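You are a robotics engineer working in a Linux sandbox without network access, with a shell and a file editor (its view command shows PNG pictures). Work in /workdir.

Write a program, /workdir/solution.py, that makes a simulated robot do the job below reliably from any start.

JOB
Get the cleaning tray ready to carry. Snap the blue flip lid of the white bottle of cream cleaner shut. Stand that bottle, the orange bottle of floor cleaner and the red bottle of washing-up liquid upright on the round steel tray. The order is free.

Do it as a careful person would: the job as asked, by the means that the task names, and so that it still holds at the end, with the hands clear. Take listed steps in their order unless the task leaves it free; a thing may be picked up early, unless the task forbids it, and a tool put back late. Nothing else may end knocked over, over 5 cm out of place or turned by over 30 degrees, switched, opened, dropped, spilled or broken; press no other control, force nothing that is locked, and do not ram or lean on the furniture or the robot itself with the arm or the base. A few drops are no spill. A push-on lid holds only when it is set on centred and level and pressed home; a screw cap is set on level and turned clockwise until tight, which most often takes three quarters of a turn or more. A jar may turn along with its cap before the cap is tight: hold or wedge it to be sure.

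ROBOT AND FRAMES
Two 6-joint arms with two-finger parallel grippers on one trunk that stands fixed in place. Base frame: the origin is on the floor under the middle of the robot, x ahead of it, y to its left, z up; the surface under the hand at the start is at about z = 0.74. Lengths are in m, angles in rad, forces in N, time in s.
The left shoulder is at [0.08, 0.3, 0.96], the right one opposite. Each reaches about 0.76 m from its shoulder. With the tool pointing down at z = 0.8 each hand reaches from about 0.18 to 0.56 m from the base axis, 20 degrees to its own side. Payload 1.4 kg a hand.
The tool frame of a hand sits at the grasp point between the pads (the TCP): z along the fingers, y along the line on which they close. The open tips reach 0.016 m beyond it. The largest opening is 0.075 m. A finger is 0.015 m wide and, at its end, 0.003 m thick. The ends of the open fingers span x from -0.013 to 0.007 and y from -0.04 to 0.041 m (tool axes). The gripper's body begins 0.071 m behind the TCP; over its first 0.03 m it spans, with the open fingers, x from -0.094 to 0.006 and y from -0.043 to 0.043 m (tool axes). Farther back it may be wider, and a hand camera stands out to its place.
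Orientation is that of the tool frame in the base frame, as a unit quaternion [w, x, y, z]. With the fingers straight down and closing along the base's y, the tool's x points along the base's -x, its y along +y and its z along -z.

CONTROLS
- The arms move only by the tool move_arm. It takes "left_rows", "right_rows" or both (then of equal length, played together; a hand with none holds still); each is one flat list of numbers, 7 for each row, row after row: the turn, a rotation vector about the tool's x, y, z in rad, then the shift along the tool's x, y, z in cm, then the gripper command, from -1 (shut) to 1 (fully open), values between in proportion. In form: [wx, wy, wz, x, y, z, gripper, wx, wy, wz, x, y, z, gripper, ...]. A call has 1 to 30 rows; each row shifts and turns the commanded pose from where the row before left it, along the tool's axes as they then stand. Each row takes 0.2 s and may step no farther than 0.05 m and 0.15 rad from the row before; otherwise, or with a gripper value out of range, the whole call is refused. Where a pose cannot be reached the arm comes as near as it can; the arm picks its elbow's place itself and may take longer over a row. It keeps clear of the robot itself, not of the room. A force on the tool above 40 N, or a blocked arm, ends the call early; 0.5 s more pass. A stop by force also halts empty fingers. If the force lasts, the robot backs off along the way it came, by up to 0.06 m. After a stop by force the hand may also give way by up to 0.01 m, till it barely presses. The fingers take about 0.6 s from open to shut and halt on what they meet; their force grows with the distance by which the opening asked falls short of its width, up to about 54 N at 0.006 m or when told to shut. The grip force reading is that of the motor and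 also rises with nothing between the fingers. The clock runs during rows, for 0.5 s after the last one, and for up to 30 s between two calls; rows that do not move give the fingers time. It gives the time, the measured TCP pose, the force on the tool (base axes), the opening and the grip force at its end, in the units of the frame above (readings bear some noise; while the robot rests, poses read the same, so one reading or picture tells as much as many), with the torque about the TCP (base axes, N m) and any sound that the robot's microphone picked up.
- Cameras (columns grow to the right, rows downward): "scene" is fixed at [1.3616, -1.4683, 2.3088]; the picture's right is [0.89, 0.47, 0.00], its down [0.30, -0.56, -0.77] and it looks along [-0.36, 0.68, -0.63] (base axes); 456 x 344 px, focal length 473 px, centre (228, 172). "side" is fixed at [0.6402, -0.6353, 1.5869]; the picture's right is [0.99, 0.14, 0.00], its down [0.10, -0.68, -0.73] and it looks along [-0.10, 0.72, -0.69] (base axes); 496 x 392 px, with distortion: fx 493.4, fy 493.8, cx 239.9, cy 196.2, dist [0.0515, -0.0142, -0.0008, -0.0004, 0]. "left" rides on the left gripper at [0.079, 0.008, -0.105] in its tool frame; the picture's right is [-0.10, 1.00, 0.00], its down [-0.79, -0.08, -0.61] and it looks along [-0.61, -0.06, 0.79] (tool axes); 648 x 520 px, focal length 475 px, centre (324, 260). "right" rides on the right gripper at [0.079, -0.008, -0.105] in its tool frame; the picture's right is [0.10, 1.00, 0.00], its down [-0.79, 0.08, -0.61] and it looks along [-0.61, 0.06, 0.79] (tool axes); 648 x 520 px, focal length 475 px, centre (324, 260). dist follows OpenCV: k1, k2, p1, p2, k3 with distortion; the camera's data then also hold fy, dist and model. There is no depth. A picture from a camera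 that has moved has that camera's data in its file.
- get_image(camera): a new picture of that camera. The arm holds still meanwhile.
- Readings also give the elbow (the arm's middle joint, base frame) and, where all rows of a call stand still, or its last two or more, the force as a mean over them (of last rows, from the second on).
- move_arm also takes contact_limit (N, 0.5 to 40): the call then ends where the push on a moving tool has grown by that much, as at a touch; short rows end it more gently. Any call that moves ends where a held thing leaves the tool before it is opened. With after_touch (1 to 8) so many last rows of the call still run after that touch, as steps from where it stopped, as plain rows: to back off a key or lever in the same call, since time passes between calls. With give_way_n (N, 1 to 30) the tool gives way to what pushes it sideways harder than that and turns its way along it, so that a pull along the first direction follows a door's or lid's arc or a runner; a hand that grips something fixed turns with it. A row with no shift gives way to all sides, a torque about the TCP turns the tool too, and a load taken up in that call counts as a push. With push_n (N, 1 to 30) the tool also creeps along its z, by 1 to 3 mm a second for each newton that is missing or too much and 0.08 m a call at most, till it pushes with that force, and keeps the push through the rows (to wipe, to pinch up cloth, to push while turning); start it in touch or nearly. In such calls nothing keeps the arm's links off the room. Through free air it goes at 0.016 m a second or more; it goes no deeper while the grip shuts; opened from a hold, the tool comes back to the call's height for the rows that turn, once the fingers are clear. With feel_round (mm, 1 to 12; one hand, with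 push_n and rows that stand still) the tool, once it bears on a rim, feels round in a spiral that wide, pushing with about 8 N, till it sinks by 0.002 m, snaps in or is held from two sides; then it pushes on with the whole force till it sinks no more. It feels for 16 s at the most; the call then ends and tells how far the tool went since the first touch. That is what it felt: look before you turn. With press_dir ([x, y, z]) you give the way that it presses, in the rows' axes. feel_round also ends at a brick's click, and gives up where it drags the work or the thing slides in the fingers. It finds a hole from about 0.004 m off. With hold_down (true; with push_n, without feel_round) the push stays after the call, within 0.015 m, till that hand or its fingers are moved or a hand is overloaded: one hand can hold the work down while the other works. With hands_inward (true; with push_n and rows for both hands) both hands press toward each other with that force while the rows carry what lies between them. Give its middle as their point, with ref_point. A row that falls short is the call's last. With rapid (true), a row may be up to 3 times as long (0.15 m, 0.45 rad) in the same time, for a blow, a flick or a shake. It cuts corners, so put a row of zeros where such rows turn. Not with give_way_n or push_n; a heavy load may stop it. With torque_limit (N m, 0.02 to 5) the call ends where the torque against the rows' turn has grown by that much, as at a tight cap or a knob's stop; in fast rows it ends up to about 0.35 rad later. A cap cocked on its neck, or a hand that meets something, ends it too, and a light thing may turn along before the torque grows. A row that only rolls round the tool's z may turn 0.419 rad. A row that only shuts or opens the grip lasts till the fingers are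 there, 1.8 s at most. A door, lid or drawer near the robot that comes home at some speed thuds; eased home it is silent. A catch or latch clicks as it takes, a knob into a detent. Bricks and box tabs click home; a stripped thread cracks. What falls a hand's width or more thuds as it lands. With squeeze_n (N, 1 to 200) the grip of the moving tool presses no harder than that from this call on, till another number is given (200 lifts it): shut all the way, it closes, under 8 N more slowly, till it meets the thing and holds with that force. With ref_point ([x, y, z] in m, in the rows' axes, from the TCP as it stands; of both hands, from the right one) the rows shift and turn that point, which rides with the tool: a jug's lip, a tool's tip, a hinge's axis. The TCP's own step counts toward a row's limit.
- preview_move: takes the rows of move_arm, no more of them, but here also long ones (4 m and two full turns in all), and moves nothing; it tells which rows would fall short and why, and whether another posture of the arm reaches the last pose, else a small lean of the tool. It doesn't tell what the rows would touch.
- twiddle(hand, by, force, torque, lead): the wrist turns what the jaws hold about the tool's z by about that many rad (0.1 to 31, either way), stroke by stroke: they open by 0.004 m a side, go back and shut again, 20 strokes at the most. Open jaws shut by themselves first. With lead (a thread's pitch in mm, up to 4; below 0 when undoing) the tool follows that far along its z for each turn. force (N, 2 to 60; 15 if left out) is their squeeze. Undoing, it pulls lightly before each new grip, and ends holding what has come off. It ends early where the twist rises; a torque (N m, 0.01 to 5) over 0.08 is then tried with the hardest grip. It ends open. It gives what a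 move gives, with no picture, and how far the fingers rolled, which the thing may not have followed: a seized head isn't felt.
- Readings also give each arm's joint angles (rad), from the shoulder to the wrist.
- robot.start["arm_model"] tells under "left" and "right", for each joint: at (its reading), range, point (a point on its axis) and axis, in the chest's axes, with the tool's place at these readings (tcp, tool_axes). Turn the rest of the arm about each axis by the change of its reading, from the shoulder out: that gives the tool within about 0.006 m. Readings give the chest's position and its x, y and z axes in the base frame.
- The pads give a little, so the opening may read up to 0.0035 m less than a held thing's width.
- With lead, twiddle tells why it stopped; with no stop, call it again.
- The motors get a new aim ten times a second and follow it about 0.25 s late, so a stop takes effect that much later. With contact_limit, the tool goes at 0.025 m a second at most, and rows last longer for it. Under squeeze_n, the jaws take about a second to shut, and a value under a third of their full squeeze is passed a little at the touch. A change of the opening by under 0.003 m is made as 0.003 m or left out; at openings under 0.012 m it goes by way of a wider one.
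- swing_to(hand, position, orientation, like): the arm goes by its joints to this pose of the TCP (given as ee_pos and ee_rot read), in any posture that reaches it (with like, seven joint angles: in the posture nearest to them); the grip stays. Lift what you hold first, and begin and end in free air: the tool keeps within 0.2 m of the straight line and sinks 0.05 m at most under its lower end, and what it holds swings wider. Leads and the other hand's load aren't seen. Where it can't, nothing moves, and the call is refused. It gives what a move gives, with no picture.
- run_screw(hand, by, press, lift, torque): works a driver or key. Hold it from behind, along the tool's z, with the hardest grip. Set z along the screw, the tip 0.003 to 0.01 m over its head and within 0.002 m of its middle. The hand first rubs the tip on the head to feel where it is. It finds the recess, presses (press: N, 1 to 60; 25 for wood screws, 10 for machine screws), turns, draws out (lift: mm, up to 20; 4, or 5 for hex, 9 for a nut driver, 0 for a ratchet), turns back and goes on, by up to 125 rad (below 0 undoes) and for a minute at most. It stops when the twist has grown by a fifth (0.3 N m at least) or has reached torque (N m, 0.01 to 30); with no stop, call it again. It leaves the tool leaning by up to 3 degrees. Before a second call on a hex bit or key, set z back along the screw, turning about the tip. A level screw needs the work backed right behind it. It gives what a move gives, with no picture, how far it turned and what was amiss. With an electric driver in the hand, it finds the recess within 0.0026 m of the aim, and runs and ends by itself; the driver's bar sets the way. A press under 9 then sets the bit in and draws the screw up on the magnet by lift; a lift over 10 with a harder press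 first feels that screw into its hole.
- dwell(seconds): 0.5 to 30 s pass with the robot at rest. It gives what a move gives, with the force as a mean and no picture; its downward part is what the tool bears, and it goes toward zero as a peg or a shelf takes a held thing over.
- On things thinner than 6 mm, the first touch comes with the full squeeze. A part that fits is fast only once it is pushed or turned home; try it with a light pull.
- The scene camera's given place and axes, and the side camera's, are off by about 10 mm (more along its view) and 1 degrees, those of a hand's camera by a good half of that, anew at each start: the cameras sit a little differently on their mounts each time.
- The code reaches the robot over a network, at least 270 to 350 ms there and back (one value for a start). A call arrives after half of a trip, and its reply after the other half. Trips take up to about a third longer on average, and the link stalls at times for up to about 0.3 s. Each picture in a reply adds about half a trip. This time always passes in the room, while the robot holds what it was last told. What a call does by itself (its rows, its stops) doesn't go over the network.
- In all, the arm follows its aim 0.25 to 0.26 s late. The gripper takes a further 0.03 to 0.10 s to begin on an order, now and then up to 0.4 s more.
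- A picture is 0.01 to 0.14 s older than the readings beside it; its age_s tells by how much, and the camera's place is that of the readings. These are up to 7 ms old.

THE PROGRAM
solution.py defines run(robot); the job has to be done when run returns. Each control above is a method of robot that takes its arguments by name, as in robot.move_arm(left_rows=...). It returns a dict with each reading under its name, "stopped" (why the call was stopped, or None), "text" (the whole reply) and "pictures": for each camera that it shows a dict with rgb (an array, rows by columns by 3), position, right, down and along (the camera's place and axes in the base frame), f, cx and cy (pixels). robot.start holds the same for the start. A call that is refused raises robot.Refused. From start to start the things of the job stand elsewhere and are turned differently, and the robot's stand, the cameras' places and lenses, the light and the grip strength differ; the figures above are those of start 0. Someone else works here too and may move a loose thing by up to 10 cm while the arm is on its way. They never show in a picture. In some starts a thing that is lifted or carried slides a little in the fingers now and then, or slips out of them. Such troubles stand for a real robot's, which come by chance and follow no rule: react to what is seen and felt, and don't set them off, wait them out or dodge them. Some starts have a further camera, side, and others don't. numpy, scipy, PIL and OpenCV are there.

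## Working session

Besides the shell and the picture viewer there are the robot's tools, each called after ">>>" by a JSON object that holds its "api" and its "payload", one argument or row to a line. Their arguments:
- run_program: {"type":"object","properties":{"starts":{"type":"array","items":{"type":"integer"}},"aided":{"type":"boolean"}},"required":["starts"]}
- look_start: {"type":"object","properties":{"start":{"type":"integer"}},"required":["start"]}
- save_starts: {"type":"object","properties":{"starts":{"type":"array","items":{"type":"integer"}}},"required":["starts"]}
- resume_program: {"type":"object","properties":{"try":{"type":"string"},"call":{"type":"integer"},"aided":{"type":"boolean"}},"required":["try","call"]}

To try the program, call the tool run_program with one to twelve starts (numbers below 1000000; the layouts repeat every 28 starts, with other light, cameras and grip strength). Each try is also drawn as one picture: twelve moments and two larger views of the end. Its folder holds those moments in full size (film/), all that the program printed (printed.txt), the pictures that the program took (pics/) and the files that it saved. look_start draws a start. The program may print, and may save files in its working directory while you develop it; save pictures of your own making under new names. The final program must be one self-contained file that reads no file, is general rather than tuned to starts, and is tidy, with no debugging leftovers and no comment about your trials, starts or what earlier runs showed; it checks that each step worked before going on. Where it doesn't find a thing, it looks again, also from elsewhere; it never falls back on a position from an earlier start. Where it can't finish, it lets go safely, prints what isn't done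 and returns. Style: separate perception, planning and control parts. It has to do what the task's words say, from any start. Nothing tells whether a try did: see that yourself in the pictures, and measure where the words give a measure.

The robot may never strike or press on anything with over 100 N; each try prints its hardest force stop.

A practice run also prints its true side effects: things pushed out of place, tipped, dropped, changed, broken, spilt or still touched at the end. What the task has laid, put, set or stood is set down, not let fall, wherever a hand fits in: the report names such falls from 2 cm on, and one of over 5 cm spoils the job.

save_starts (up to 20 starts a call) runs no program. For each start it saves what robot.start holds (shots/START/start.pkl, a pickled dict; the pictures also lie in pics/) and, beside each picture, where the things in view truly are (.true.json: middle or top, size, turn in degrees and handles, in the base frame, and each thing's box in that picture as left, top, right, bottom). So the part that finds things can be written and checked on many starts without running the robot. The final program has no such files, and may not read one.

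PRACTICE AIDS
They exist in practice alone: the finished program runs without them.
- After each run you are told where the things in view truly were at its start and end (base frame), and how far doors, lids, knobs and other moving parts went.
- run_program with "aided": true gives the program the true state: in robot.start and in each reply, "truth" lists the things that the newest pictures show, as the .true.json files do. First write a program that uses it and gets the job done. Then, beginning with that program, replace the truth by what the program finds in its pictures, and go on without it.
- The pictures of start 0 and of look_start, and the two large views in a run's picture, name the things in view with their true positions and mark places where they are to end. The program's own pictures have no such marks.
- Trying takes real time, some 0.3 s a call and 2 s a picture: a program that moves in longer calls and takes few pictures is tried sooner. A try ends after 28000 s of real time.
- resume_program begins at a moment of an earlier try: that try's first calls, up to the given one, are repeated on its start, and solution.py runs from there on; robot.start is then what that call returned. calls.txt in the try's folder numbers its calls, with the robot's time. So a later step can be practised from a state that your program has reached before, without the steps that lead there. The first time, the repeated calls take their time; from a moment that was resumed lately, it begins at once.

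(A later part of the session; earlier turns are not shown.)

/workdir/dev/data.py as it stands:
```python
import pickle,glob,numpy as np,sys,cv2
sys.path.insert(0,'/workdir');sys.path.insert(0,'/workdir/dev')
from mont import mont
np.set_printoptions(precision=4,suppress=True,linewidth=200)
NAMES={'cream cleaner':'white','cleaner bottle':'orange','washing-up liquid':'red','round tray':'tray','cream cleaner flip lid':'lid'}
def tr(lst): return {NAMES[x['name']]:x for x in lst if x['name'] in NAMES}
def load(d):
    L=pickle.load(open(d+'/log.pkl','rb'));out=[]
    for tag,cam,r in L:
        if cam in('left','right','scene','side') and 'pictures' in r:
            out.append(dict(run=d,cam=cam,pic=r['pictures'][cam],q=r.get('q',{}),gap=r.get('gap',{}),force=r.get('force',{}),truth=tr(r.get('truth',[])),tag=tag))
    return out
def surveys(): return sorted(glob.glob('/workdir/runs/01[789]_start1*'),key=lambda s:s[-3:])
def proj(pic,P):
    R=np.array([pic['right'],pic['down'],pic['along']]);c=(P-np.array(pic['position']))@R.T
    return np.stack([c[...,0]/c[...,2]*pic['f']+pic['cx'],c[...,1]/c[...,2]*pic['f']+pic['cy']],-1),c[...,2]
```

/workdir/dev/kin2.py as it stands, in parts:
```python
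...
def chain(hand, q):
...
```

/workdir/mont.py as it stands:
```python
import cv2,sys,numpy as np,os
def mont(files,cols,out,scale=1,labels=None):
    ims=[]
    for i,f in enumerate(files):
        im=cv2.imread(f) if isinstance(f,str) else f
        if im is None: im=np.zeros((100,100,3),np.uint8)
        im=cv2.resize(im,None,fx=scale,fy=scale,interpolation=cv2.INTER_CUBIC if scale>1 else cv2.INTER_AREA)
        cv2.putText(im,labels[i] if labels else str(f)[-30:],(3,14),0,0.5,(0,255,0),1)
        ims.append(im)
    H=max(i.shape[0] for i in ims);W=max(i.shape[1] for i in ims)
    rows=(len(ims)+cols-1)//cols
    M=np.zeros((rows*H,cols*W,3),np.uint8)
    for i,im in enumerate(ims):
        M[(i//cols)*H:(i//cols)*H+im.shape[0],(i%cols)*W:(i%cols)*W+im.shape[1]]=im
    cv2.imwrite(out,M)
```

View /workdir/v/red.png

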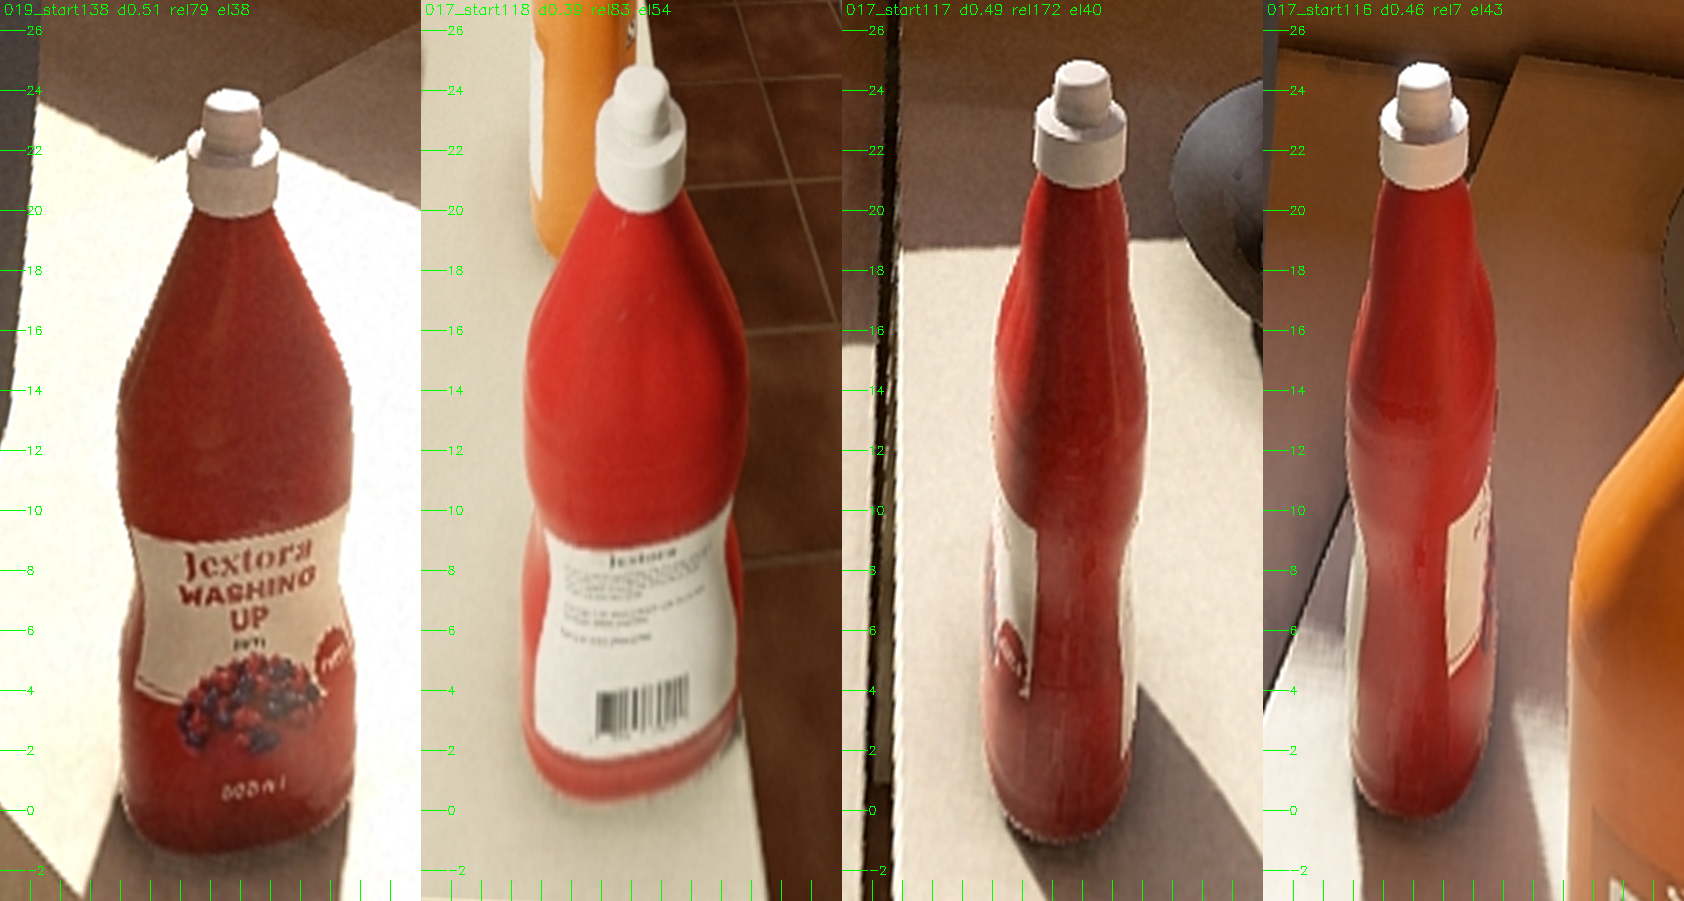

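View /workdir/v/orange.png

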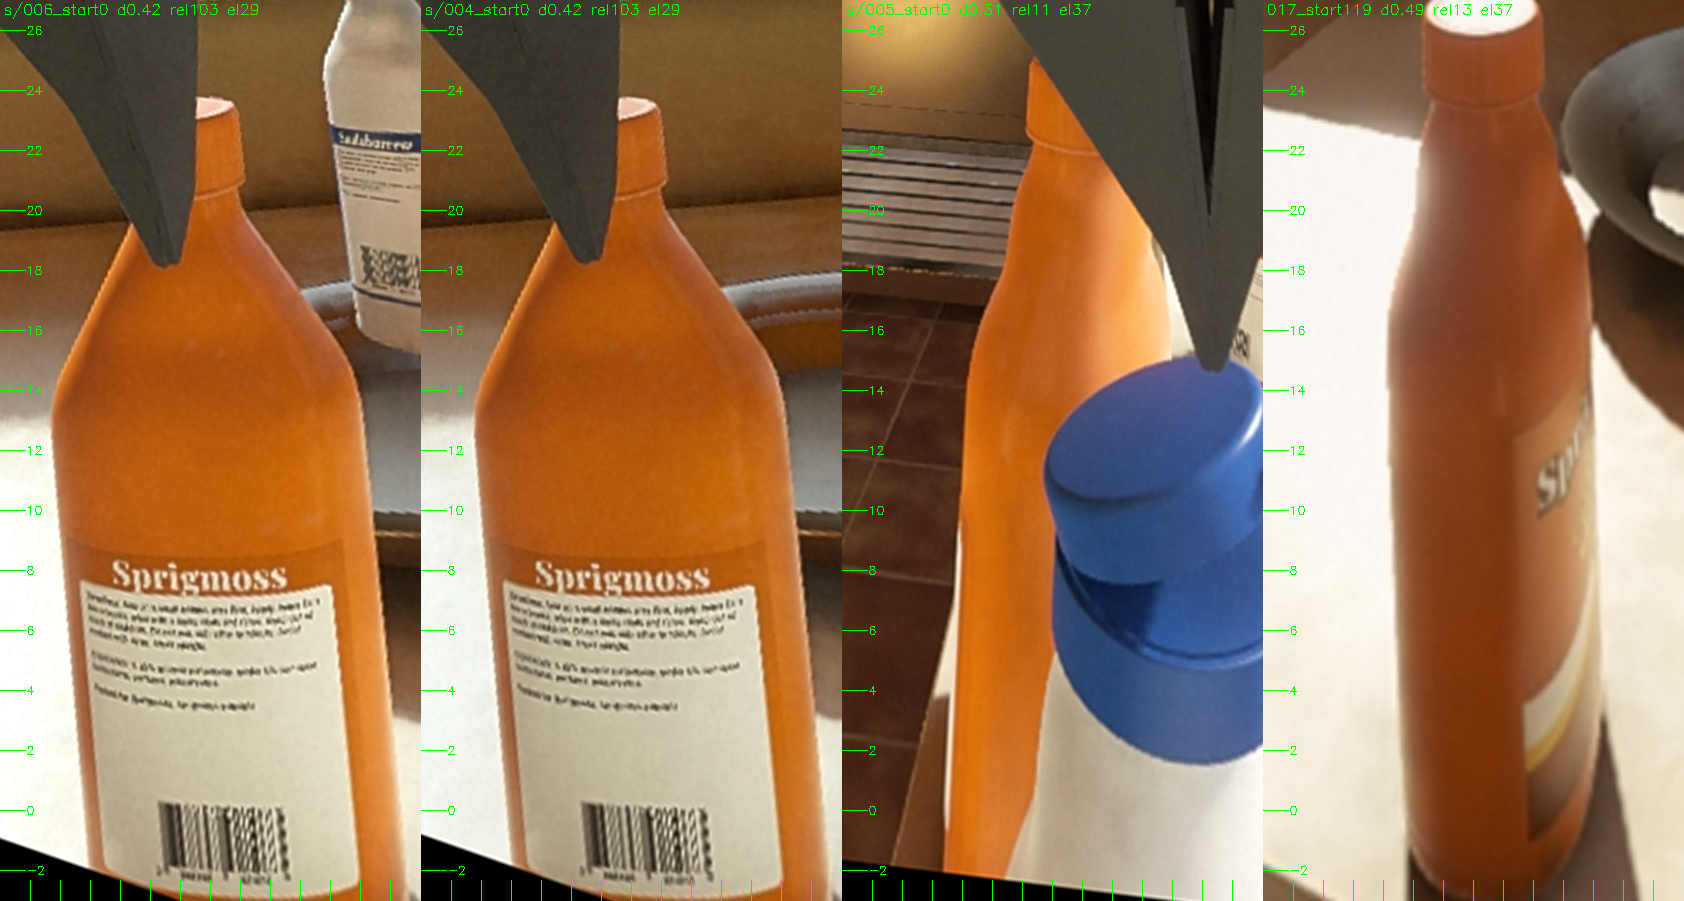

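View /workdir/v/white.png

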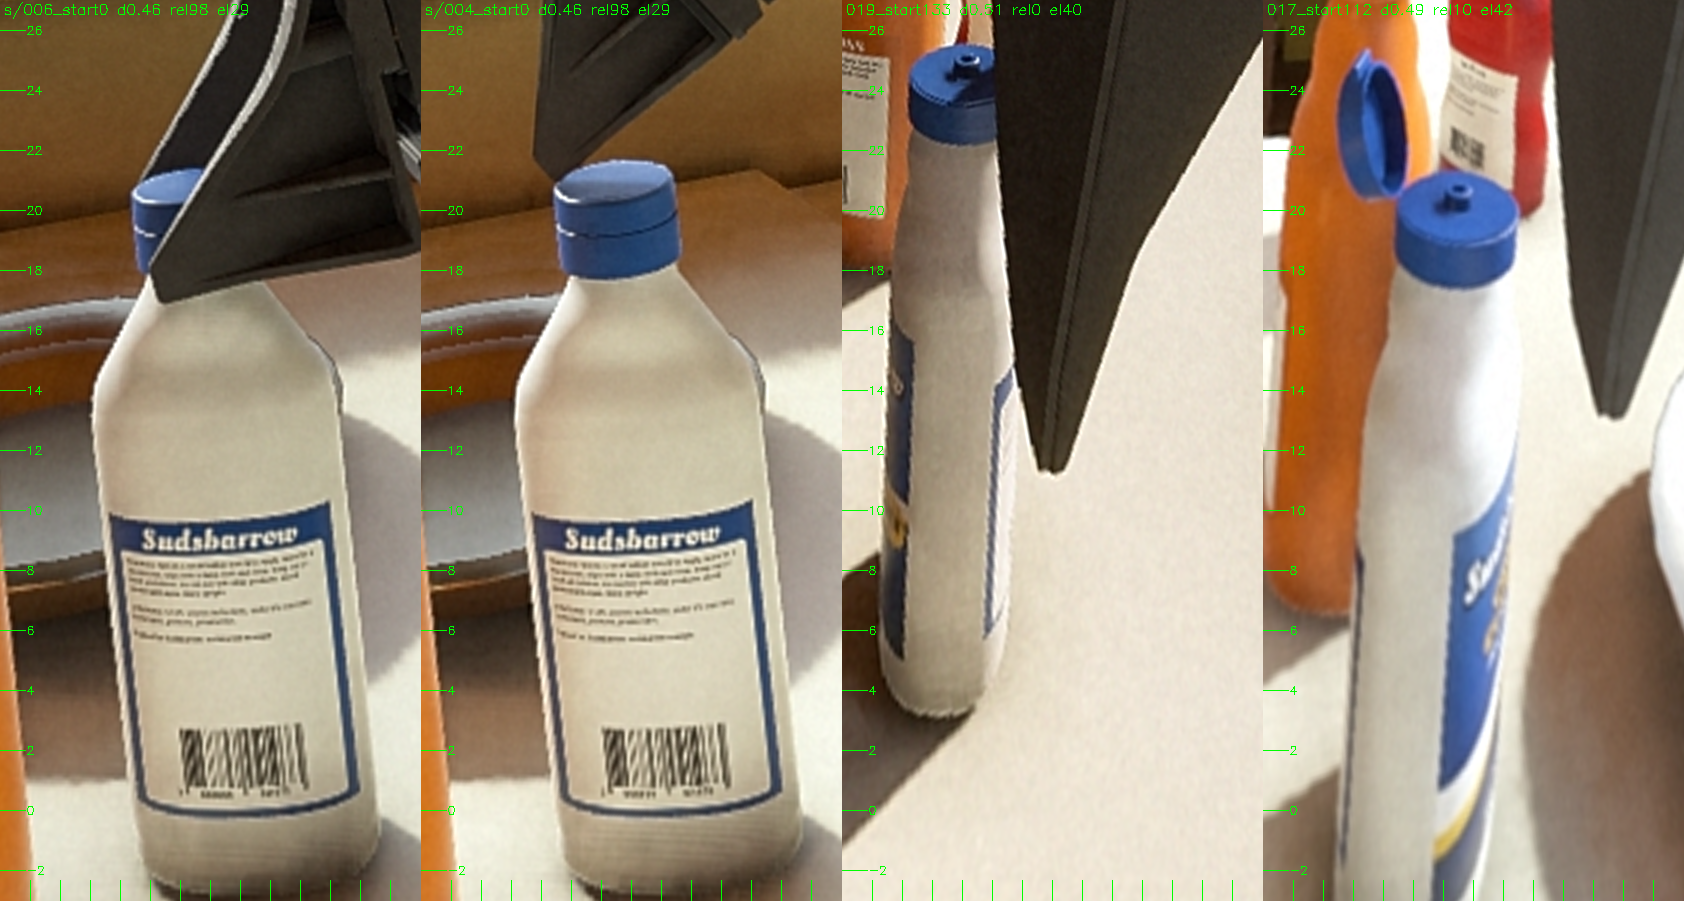

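```bash
cd /workdir/dev; cat > t2.py <<'E'
from data import *
import json
print({json.load(open(f)).get('model') for f in glob.glob('/workdir/shots/*/pics/000_*.json') if 'true' not in f})
print({f.split('_')[-1] for f in glob.glob('/workdir/shots/*/pics/000_*.json') if 'true' not in f and 'dist' in json.load(open(f))})
rows=[]
for d in surveys():
    for v in load(d):
        if 'tray' not in v['truth'] or v['cam'] in('left','right'): continue
        t=v['truth']['tray'];c=np.array(t['centre']);dd=np.array(v['pic']['position'])-c
        uv,z=proj(v['pic'],c);H,W=v['pic']['rgb'].shape[:2]
        if not(70<uv[0]<W-70 and 60<uv[1]<H-60): continue
        rows.append((np.linalg.norm(dd)/v['pic']['f'],np.degrees(np.arcsin(dd[2]/np.linalg.norm(dd))),v,t))
ims=[];lab=[]
for res,el,v,t in sorted(rows,key=lambda r:r[0]/np.sin(np.radians(r[1]))**2)[:12]:
    s=1000;X,Y=np.meshgrid(np.arange(-.19,.19,1/s),np.arange(.19,-.19,-1/s));a=np.radians(t['yaw'])
    P=np.array([*t['centre'][:2],.783])+X[...,None]*[np.cos(a),np.sin(a),0]+Y[...,None]*[-np.sin(a),np.cos(a),0]
    uv,_=proj(v['pic'],P);im=cv2.remap(v['pic']['rgb'][:,:,::-1],uv[...,0].astype('f4'),uv[...,1].astype('f4'),cv2.INTER_CUBIC).copy()
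    ims.append(im);lab.append(f"{v['run'][-3:]} {v['cam']} el{el:.0f}")
mont(ims,4,'/workdir/v/a.png',1,lab)
E
python t2.py
```

```text
{None, 'radial'}
{'side.json'}
```

View /workdir/v/a.png

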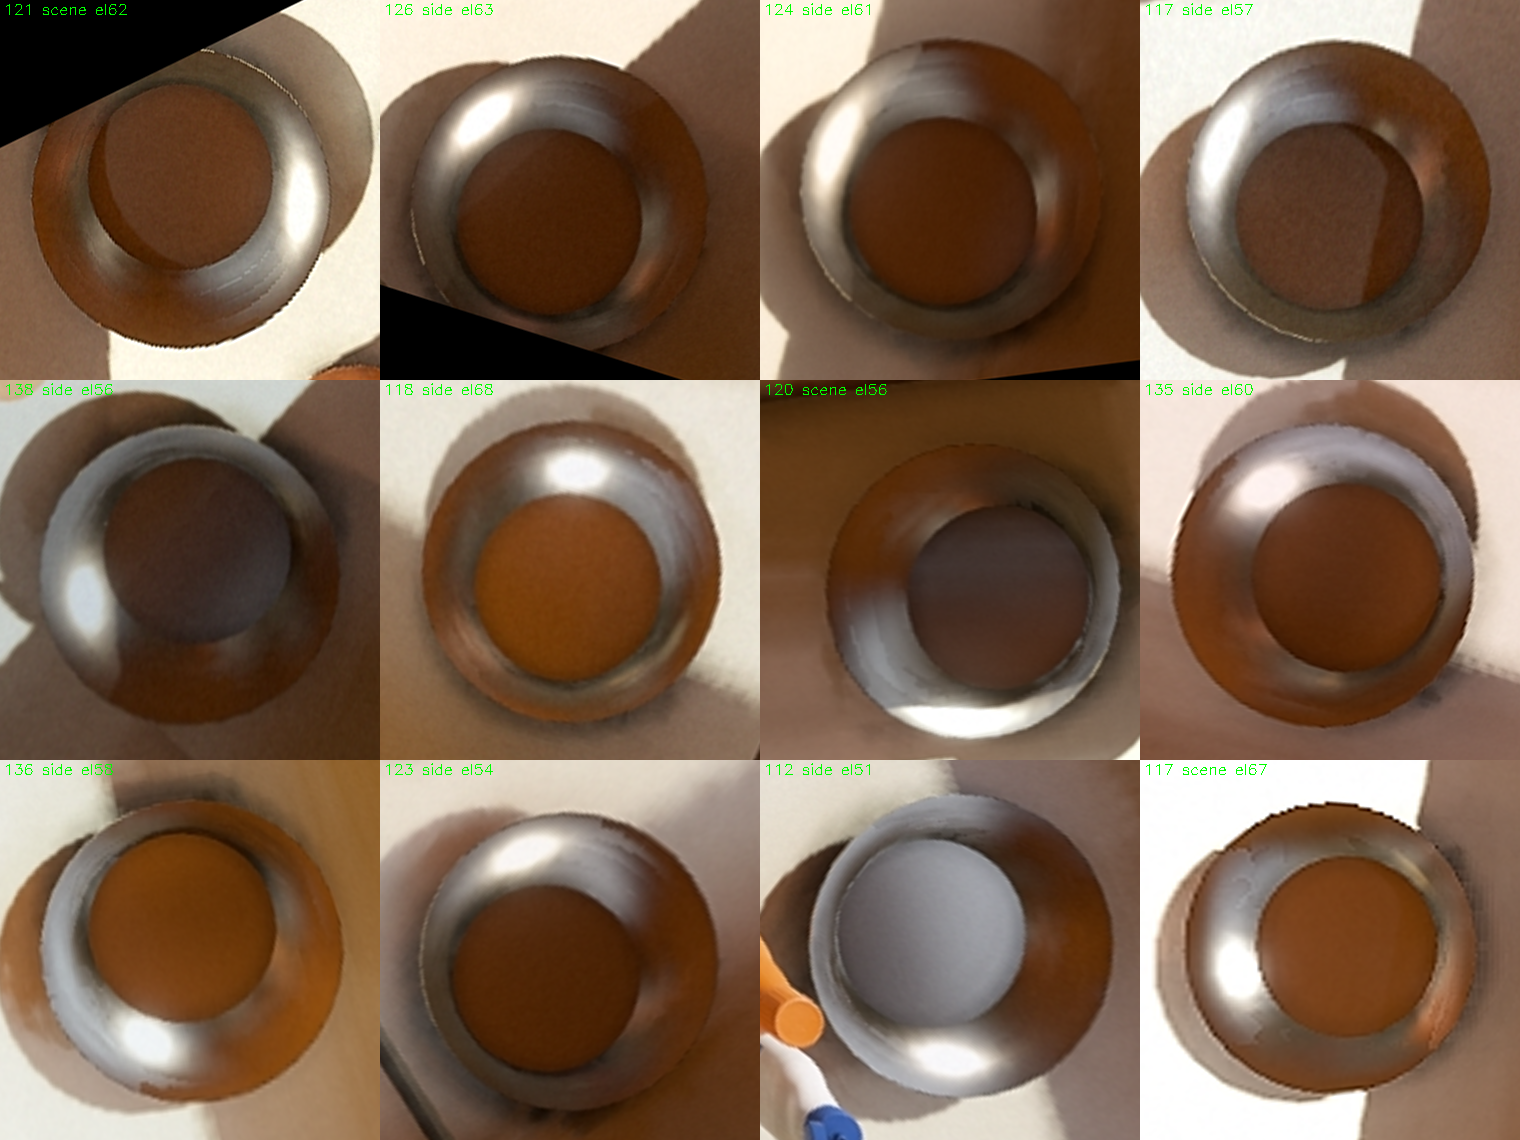

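```bash
cd /workdir/dev; cat > t3.py <<'E'
from data import *
from kin2 import *
ims=[];lab=[]
def draw(im,pic,P,col,s=1):
    uv,z=proj(pic,P)
    for u in uv: cv2.circle(im,tuple(int(x) for x in u*s),2,col,-1)
for d in surveys()[:8:2]:
    V=[v for v in load(d) if v['cam']=='left']
    im=np.max([v['pic']['rgb'] for v in V],0)[:,:,::-1].copy();v=V[0]
    p,R=chain('left',v['q']['left'])[:2]
    print(d[-3:],R.T@(np.array(v['pic']['position'])-p),R.T@v['pic']['along'],R.T@v['pic']['right'],v['pic']['f'],v['gap'])
    P=np.array([[x,s*.0375,z] for s in(-1,1) for x,z in[(0,0),(0,.016),(-.008,.016),(.007,.016),(.007,-.03),(.007,-.071),(-.03,-.02),(-.06,-.05),(-.094,-.071)]])
    draw(im,v['pic'],p+P@R.T,(0,255,0));ims.append(im);lab.append(d[-3:])
mont(ims,2,'/workdir/v/a.png',1,lab)
ims=[]
for d in ['005_start0','006_start0','007_start6','011_start6','016_start48','014_start20']:
  for v in load('/workdir/runs/'+d):
    if not v['q']: continue
    for h in('left','right'):
        if v['cam']==h: continue
        p,R=chain(h,v['q'][h])[:2];c=p-.08*R[:,2];dd=np.array(v['pic']['position'])-c;uv,z=proj(v['pic'],c);H,W=v['pic']['rgb'].shape[:2]
        if z<0 or not(80<uv[0]<W-80 and 60<uv[1]<H-60): continue
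        ims.append((np.linalg.norm(dd)/v['pic']['f'],R.T@dd/np.linalg.norm(dd),v,h,p,R))
out=[];lab=[]
for ax,(i,j) in ((1,(2,0)),(0,(2,1))):
    seen=set()
    for res,dirn,v,h,p,R in sorted([r for r in ims if abs(r[1][ax])>.8],key=lambda r:r[0]/abs(r[1][ax])**4):
        if (v['run'],v['cam']) in seen: continue
        seen.add((v['run'],v['cam']))
        s=2000;X,Y=np.meshgrid(np.arange(-.28,.04,1/s),np.arange(-.13,.13,1/s));P=p+X[...,None]*R[:,i]+Y[...,None]*R[:,j]-(.044*R[:,0] if ax==0 else 0)
        uv,_=proj(v['pic'],P);im=cv2.remap(v['pic']['rgb'][:,:,::-1],uv[...,0].astype('f4'),uv[...,1].astype('f4'),cv2.INTER_CUBIC).copy()
        im=(255*(im/255.)**.6).astype('u1')
        for a in np.arange(-.28,.04,.02):
            for b in np.arange(-.12,.13,.02): cv2.circle(im,(int((a+.28)*s),int((b+.13)*s)),3 if abs(a)<1e-6 and abs(b)<1e-6 else 1,(0,255,0),-1)
        out.append(im);lab.append(f"{v['run'][-10:]} {v['cam']} {dirn.round(2)} gap {v['gap'][h]}")
        if len(seen)==3: break
mont(out,3,'/workdir/v/b.png',.85,lab)
E
python t3.py
```

```text
112 [ 0.0783  0.0076 -0.1044] [-0.6059 -0.0627  0.793 ] [-0.0983  0.9951  0.0037] 474.9 {'left': 0.0749, 'right': 0.0749}
114 [ 0.0793  0.0087 -0.1044] [-0.607  -0.0605  0.7924] [-0.0988  0.9951  0.0003] 474.9 {'left': 0.075, 'right': 0.075}
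116 [ 0.0798  0.0077 -0.1055] [-0.6099 -0.0618  0.7901] [-0.0986  0.9951  0.0016] 474.9 {'left': 0.0749, 'right': 0.0749}
118 [ 0.0786  0.0071 -0.1047] [-0.6112 -0.0597  0.7892] [-0.0979  0.9952 -0.0005] 474.9 {'left': 0.0751, 'right': 0.0751}
```

View /workdir/v/a.png

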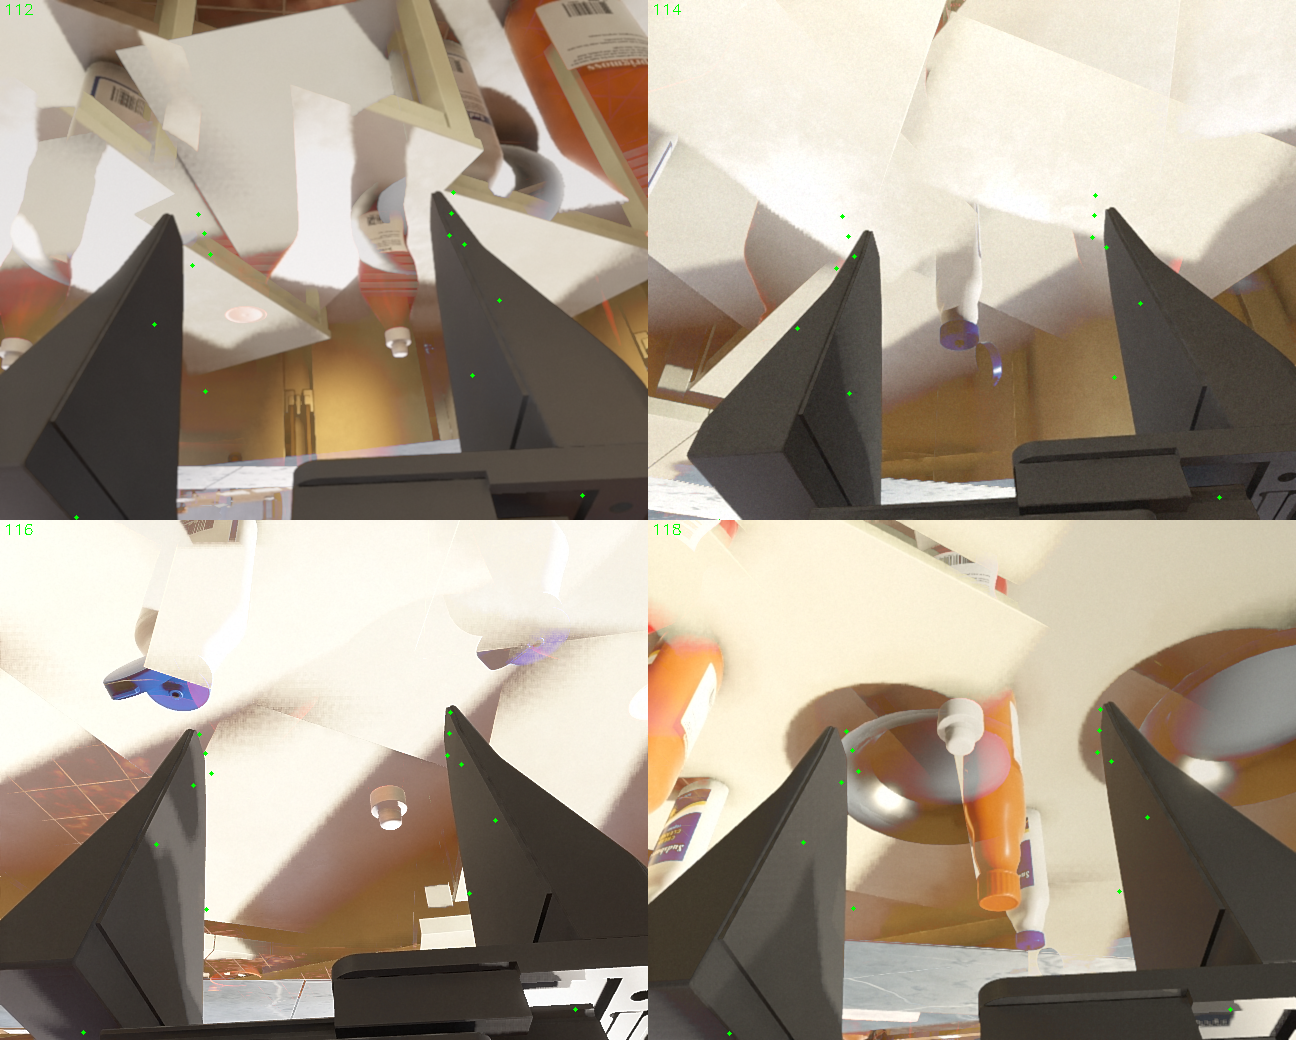

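View /workdir/v/b.png

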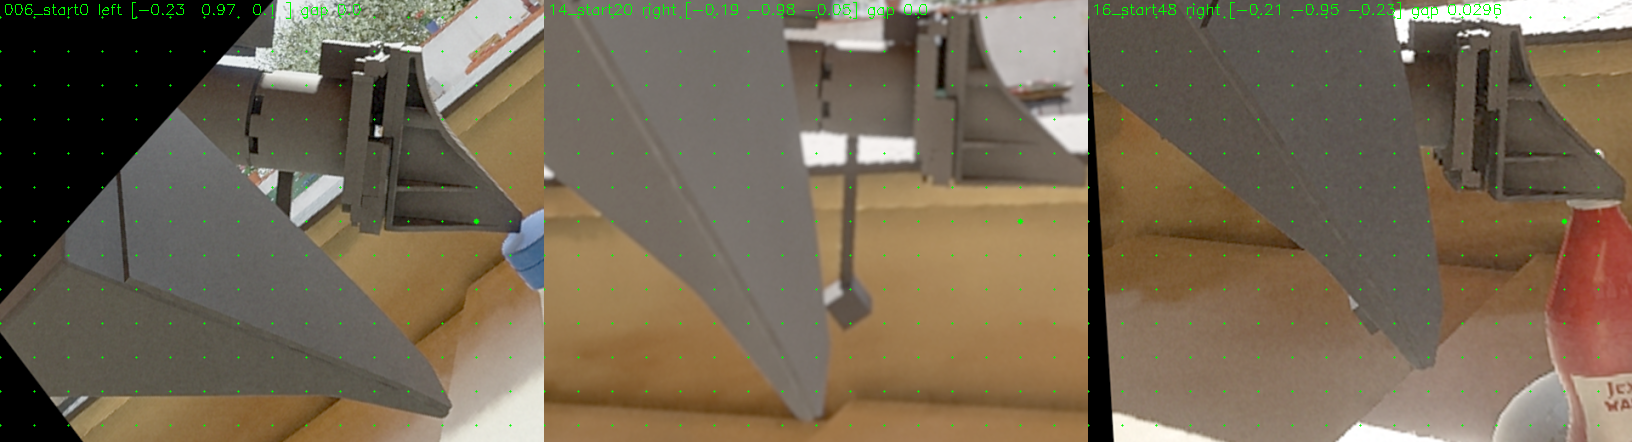

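```bash
mkdir -p /workdir/src; cd /workdir/src; cat > a_geometry.py <<'E'
import itertools
from dataclasses import dataclass, replace

import cv2
import numpy as np
from scipy.spatial.transform import Rotation

# ======================================================================================
# Geometry and kinematics
# ======================================================================================

UP = np.array([0.0, 0.0, 1.0])
TABLE = 0.74
HANDS = ("left", "right")
SIDE = {"left": 1, "right": -1}
OTHER = {"left": "right", "right": "left"}

UPPER_ARM, FOREARM, FOREARM_KINK = 0.264, np.hypot(0.245, 0.06), np.arctan2(0.06, 0.245)
SHOULDER_OFFSET, WRIST_LINK, TCP_ALONG, TCP_ACROSS = 0.02, 0.074, 0.1663, 0.044
JOINT_LOW = np.array([-2.5, -1.535, 0.30, -1.535, -1.53, -1.92])
JOINT_HIGH = np.array([2.5, 2.059, 3.054, 1.535, 1.53, 1.92])
STIFFNESS = np.array([80.0, 80.0, 80.0, 10.0, 10.0, 10.0])   # N m per rad
FULL_GAP = 0.075


def turn(vector):
    return cv2.Rodrigues(np.asarray(vector, float))[0]


def wrap(angle, period=2 * np.pi):
    return (angle + period / 2) % period - period / 2


def length(vectors):
    return np.sqrt(np.einsum("...i,...i", vectors, vectors))


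def dot(a, b):
    return (a * b).sum(-1)


def ramp(value, zero_at, one_at):
    return np.clip((value - zero_at) / (one_at - zero_at), 0, 1)


def heading(azimuth):
    return np.stack([np.cos(azimuth), np.sin(azimuth), np.zeros_like(azimuth)], -1)


def azimuth_of(vector):
    return np.arctan2(vector[..., 1], vector[..., 0])


def mix(a, b, angle):
    """The unit vector a turned by the angle toward the unit vector b."""
    return a * np.cos(angle)[..., None] + b * np.sin(angle)[..., None]


def tool_axes(azimuth, pitch):
    """A tool that points to the azimuth, dips by the pitch and closes on a level line."""
    azimuth, pitch = np.broadcast_arrays(azimuth, pitch)
    z, y = mix(heading(azimuth), -UP, pitch), heading(azimuth + np.pi / 2)
    return np.stack([np.cross(y, z), y, z], -1)


def arm_base(hand):
    return np.array([0.06, 0.3 * SIDE[hand], 0.96])


def forward(hand, q):
    """TCP, tool axes, and a point on and the direction of each joint's axis."""
    q = np.moveaxis(np.asarray(q, float), -1, 0)
    out, across = heading(q[0]), heading(q[0] + np.pi / 2)
    upper = np.pi / 2 - q[1]
    shoulder = arm_base(hand) + SHOULDER_OFFSET * out
    elbow = shoulder + UPPER_ARM * mix(out, UP, upper)
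    wrist = elbow + FOREARM * mix(out, UP, upper - q[2] + FOREARM_KINK)
    link = mix(out, UP, upper - q[2] - q[3])
    under = np.cross(across, link)
    hub = wrist + WRIST_LINK * link
    z = mix(link, across, q[4])
    x = mix(under, np.cross(z, under), q[5])
    points = np.stack([arm_base(hand) + 0 * out, shoulder, elbow, wrist, hub, hub], -2)
    axes = np.stack([UP + 0 * out, across, across, across, -under, z], -2)
    return hub + TCP_ALONG * z + TCP_ACROSS * x, np.stack([x, np.cross(z, x), z], -1), points, axes


def inverse(hand, tcp, axes):
    """Joint angles for a tool pose; NaN where the arm is too short."""
    x, z = axes[..., 0], axes[..., 2]
    hub = tcp - TCP_ALONG * z - TCP_ACROSS * x - arm_base(hand)
    azimuth = azimuth_of(hub)
    out, across = heading(azimuth), heading(azimuth + np.pi / 2)
    rise = np.arctan2(z[..., 2], dot(z, out))
    link = mix(out, UP, rise)
    wrist = hub - WRIST_LINK * link
    far, high = dot(wrist, out) - SHOULDER_OFFSET, wrist[..., 2]
    cosine = (far ** 2 + high ** 2 - UPPER_ARM ** 2 - FOREARM ** 2) / (2 * UPPER_ARM * FOREARM)
    bend = np.arccos(np.where(np.abs(cosine) <= 1, cosine, np.nan))
    upper = np.arctan2(high, far) + np.arctan2(FOREARM * np.sin(bend), UPPER_ARM + FOREARM * cosine)
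    under = np.cross(across, link)
    return np.stack([azimuth, np.pi / 2 - upper, FOREARM_KINK + bend, wrap(upper - bend - FOREARM_KINK - rise),
                     np.arcsin(np.clip(dot(z, across), -1, 1)),
                     np.arctan2(dot(x, np.cross(z, under)), dot(x, under))], -1)


def joint_torques(hand, q, force, at=(0.0, 0.0, 0.0)):
    """What the joints must give for the tool to exert the force at a point of its own frame."""
    tcp, axes, points, directions = forward(hand, q)
    arms = (tcp + axes @ np.asarray(at))[..., None, :] - points
    return dot(directions, np.cross(arms, force))
E
cat > b_shapes.py <<'E'


# ======================================================================================
# Shapes
# ======================================================================================

AROUND = np.linspace(0, 2 * np.pi, 32, endpoint=False)


def ring(height, half_length, half_width, squareness=2.0):
    """Points of a level superellipse."""
    c, s = np.cos(AROUND), np.sin(AROUND)
    radius = (np.abs(c) ** squareness + np.abs(s) ** squareness) ** (-1 / squareness)
    return np.stack([half_length * radius * c, half_width * radius * s, height + 0 * c], 1)


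def loft(sections):
    """Convex pieces between successive rings, given in mm as (height, half length, half width)."""
    rings = [ring(z / 1000, a / 1000, b / 1000, *rest) for z, a, b, *rest in sections]
    return [np.vstack(pair) for pair in zip(rings, rings[1:])]


def box(xs, ys, zs):
    return np.array(list(itertools.product(xs, ys, zs)), float)


@dataclass(frozen=True)
class Bottle:
    title: str
    paint: str
    body: tuple          # sections from the foot up
    cap_paint: str
    cap: tuple
    weight: float        # N
    grip_height: float   # of the TCP over the foot
    grip_width: float


BOTTLES = {
    "white": Bottle("cream cleaner", "white",
                    ((0, 36, 19, 3), (5, 40, 23, 3), (152, 40, 23, 3), (162, 37, 22.5, 2.8), (188, 18, 18, 2)),
                    "blue", ((189, 20.3, 20.3), (205, 20.3, 20.3)),
                    6.3, 0.203, 0.041),
    "orange": Bottle("floor cleaner", "orange",
                     ((0, 46, 27, 3), (6, 50, 31, 3), (158, 50, 31, 3), (172, 46, 29.5, 2.8), (222, 18, 18, 2), (227, 18, 18, 2)),
                     "orange", ((227, 20, 20), (251, 19.5, 19.5)),
                     10.5, 0.241, 0.039),
    "red": Bottle("washing-up liquid", "red",
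                  ((0, 35, 21, 2.6), (5, 39, 25, 2.6), (50, 39, 25, 2.6), (78, 34, 21.5, 2.6), (105, 39, 25, 2.6), (132, 39, 25, 2.6), (145, 36, 23.5, 2.5), (195, 13, 13, 2)),
                  "white", ((195, 15, 15), (211, 15, 15), (211.1, 9.5, 9.5), (225, 9, 9)),
                  5.4, 0.209, 0.030),
}
THINGS = (*BOTTLES, "tray")

LID_PIVOT = np.array([0.0, 0.0205, 0.207])   # in the white bottle's frame; the hinge runs along x
LID_TOP = 0.217
LID_AJAR = np.radians(110)
LID_PIECES = [*loft(((205.5, 20.3, 20.3), (217, 20, 20))), box((-0.006, 0.006), (-0.024, -0.015), (0.207, 0.210))]

TRAY_RIM, TRAY_FLOOR = ring(0.044, 0.15, 0.15), ring(0.004, 0.097, 0.097)

FINGER_SECTIONS = ((16, -5, 3), (-15, -36, 12), (-60, -94, 30))   # mm: z, top x, thickness
FINGER_UNDERSIDE = 0.007


@dataclass(frozen=True)
class Pose:
    """Where a thing is: the middle of its foot, its axes, and how far the flip lid is open."""
    foot: np.ndarray
    axes: np.ndarray
    lid: float = 0.0

    @classmethod
    def standing(cls, foot, yaw=0.0, lid=0.0):
        return cls(np.asarray(foot, float), turn(yaw * UP), lid)

    @property
    def yaw(self):
        return azimuth_of(self.axes[:, 0])

    @property
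    def tilt(self):
        return np.arccos(np.clip(self.axes[2, 2], -1, 1))

    def place(self, points):
        return self.foot + np.asarray(points) @ self.axes.T


def lid_pieces(angle):
    return [LID_PIVOT + (piece - LID_PIVOT) @ turn([-angle, 0, 0]).T for piece in LID_PIECES]


def finger_pieces(gap):
    """Tip and root of both fingers in the tool frame."""
    pieces = []
    for side in (-1, 1):
        cuts = [box((FINGER_UNDERSIDE, top / 1000), side * (gap / 2 + np.array([0, thick / 1000])), [z / 1000])
                for z, top, thick in FINGER_SECTIONS]
        pieces += [np.vstack(pair) for pair in zip(cuts, cuts[1:])]
    return pieces
E
cd ../dev; cat > t4.py <<'E'
from data import *
from kin2 import *
# finger tip positions over all starts, from the per-pixel maximum of the survey pictures
res={}
for d in surveys():
    V=load(d)
    for h in('left','right'):
        im=np.max([v['pic']['rgb'].max(2) for v in V if v['cam']==h],0).astype('f4')
        res[d[-3:],h]=im
ims=[cv2.cvtColor(res[k].astype('u1'),cv2.COLOR_GRAY2BGR) for k in list(res)[:24]]
mont(ims,6,'/workdir/v/a.png',.4,[str(k) for k in list(res)[:24]])
E
python t4.py
```

```text
(no output)
```

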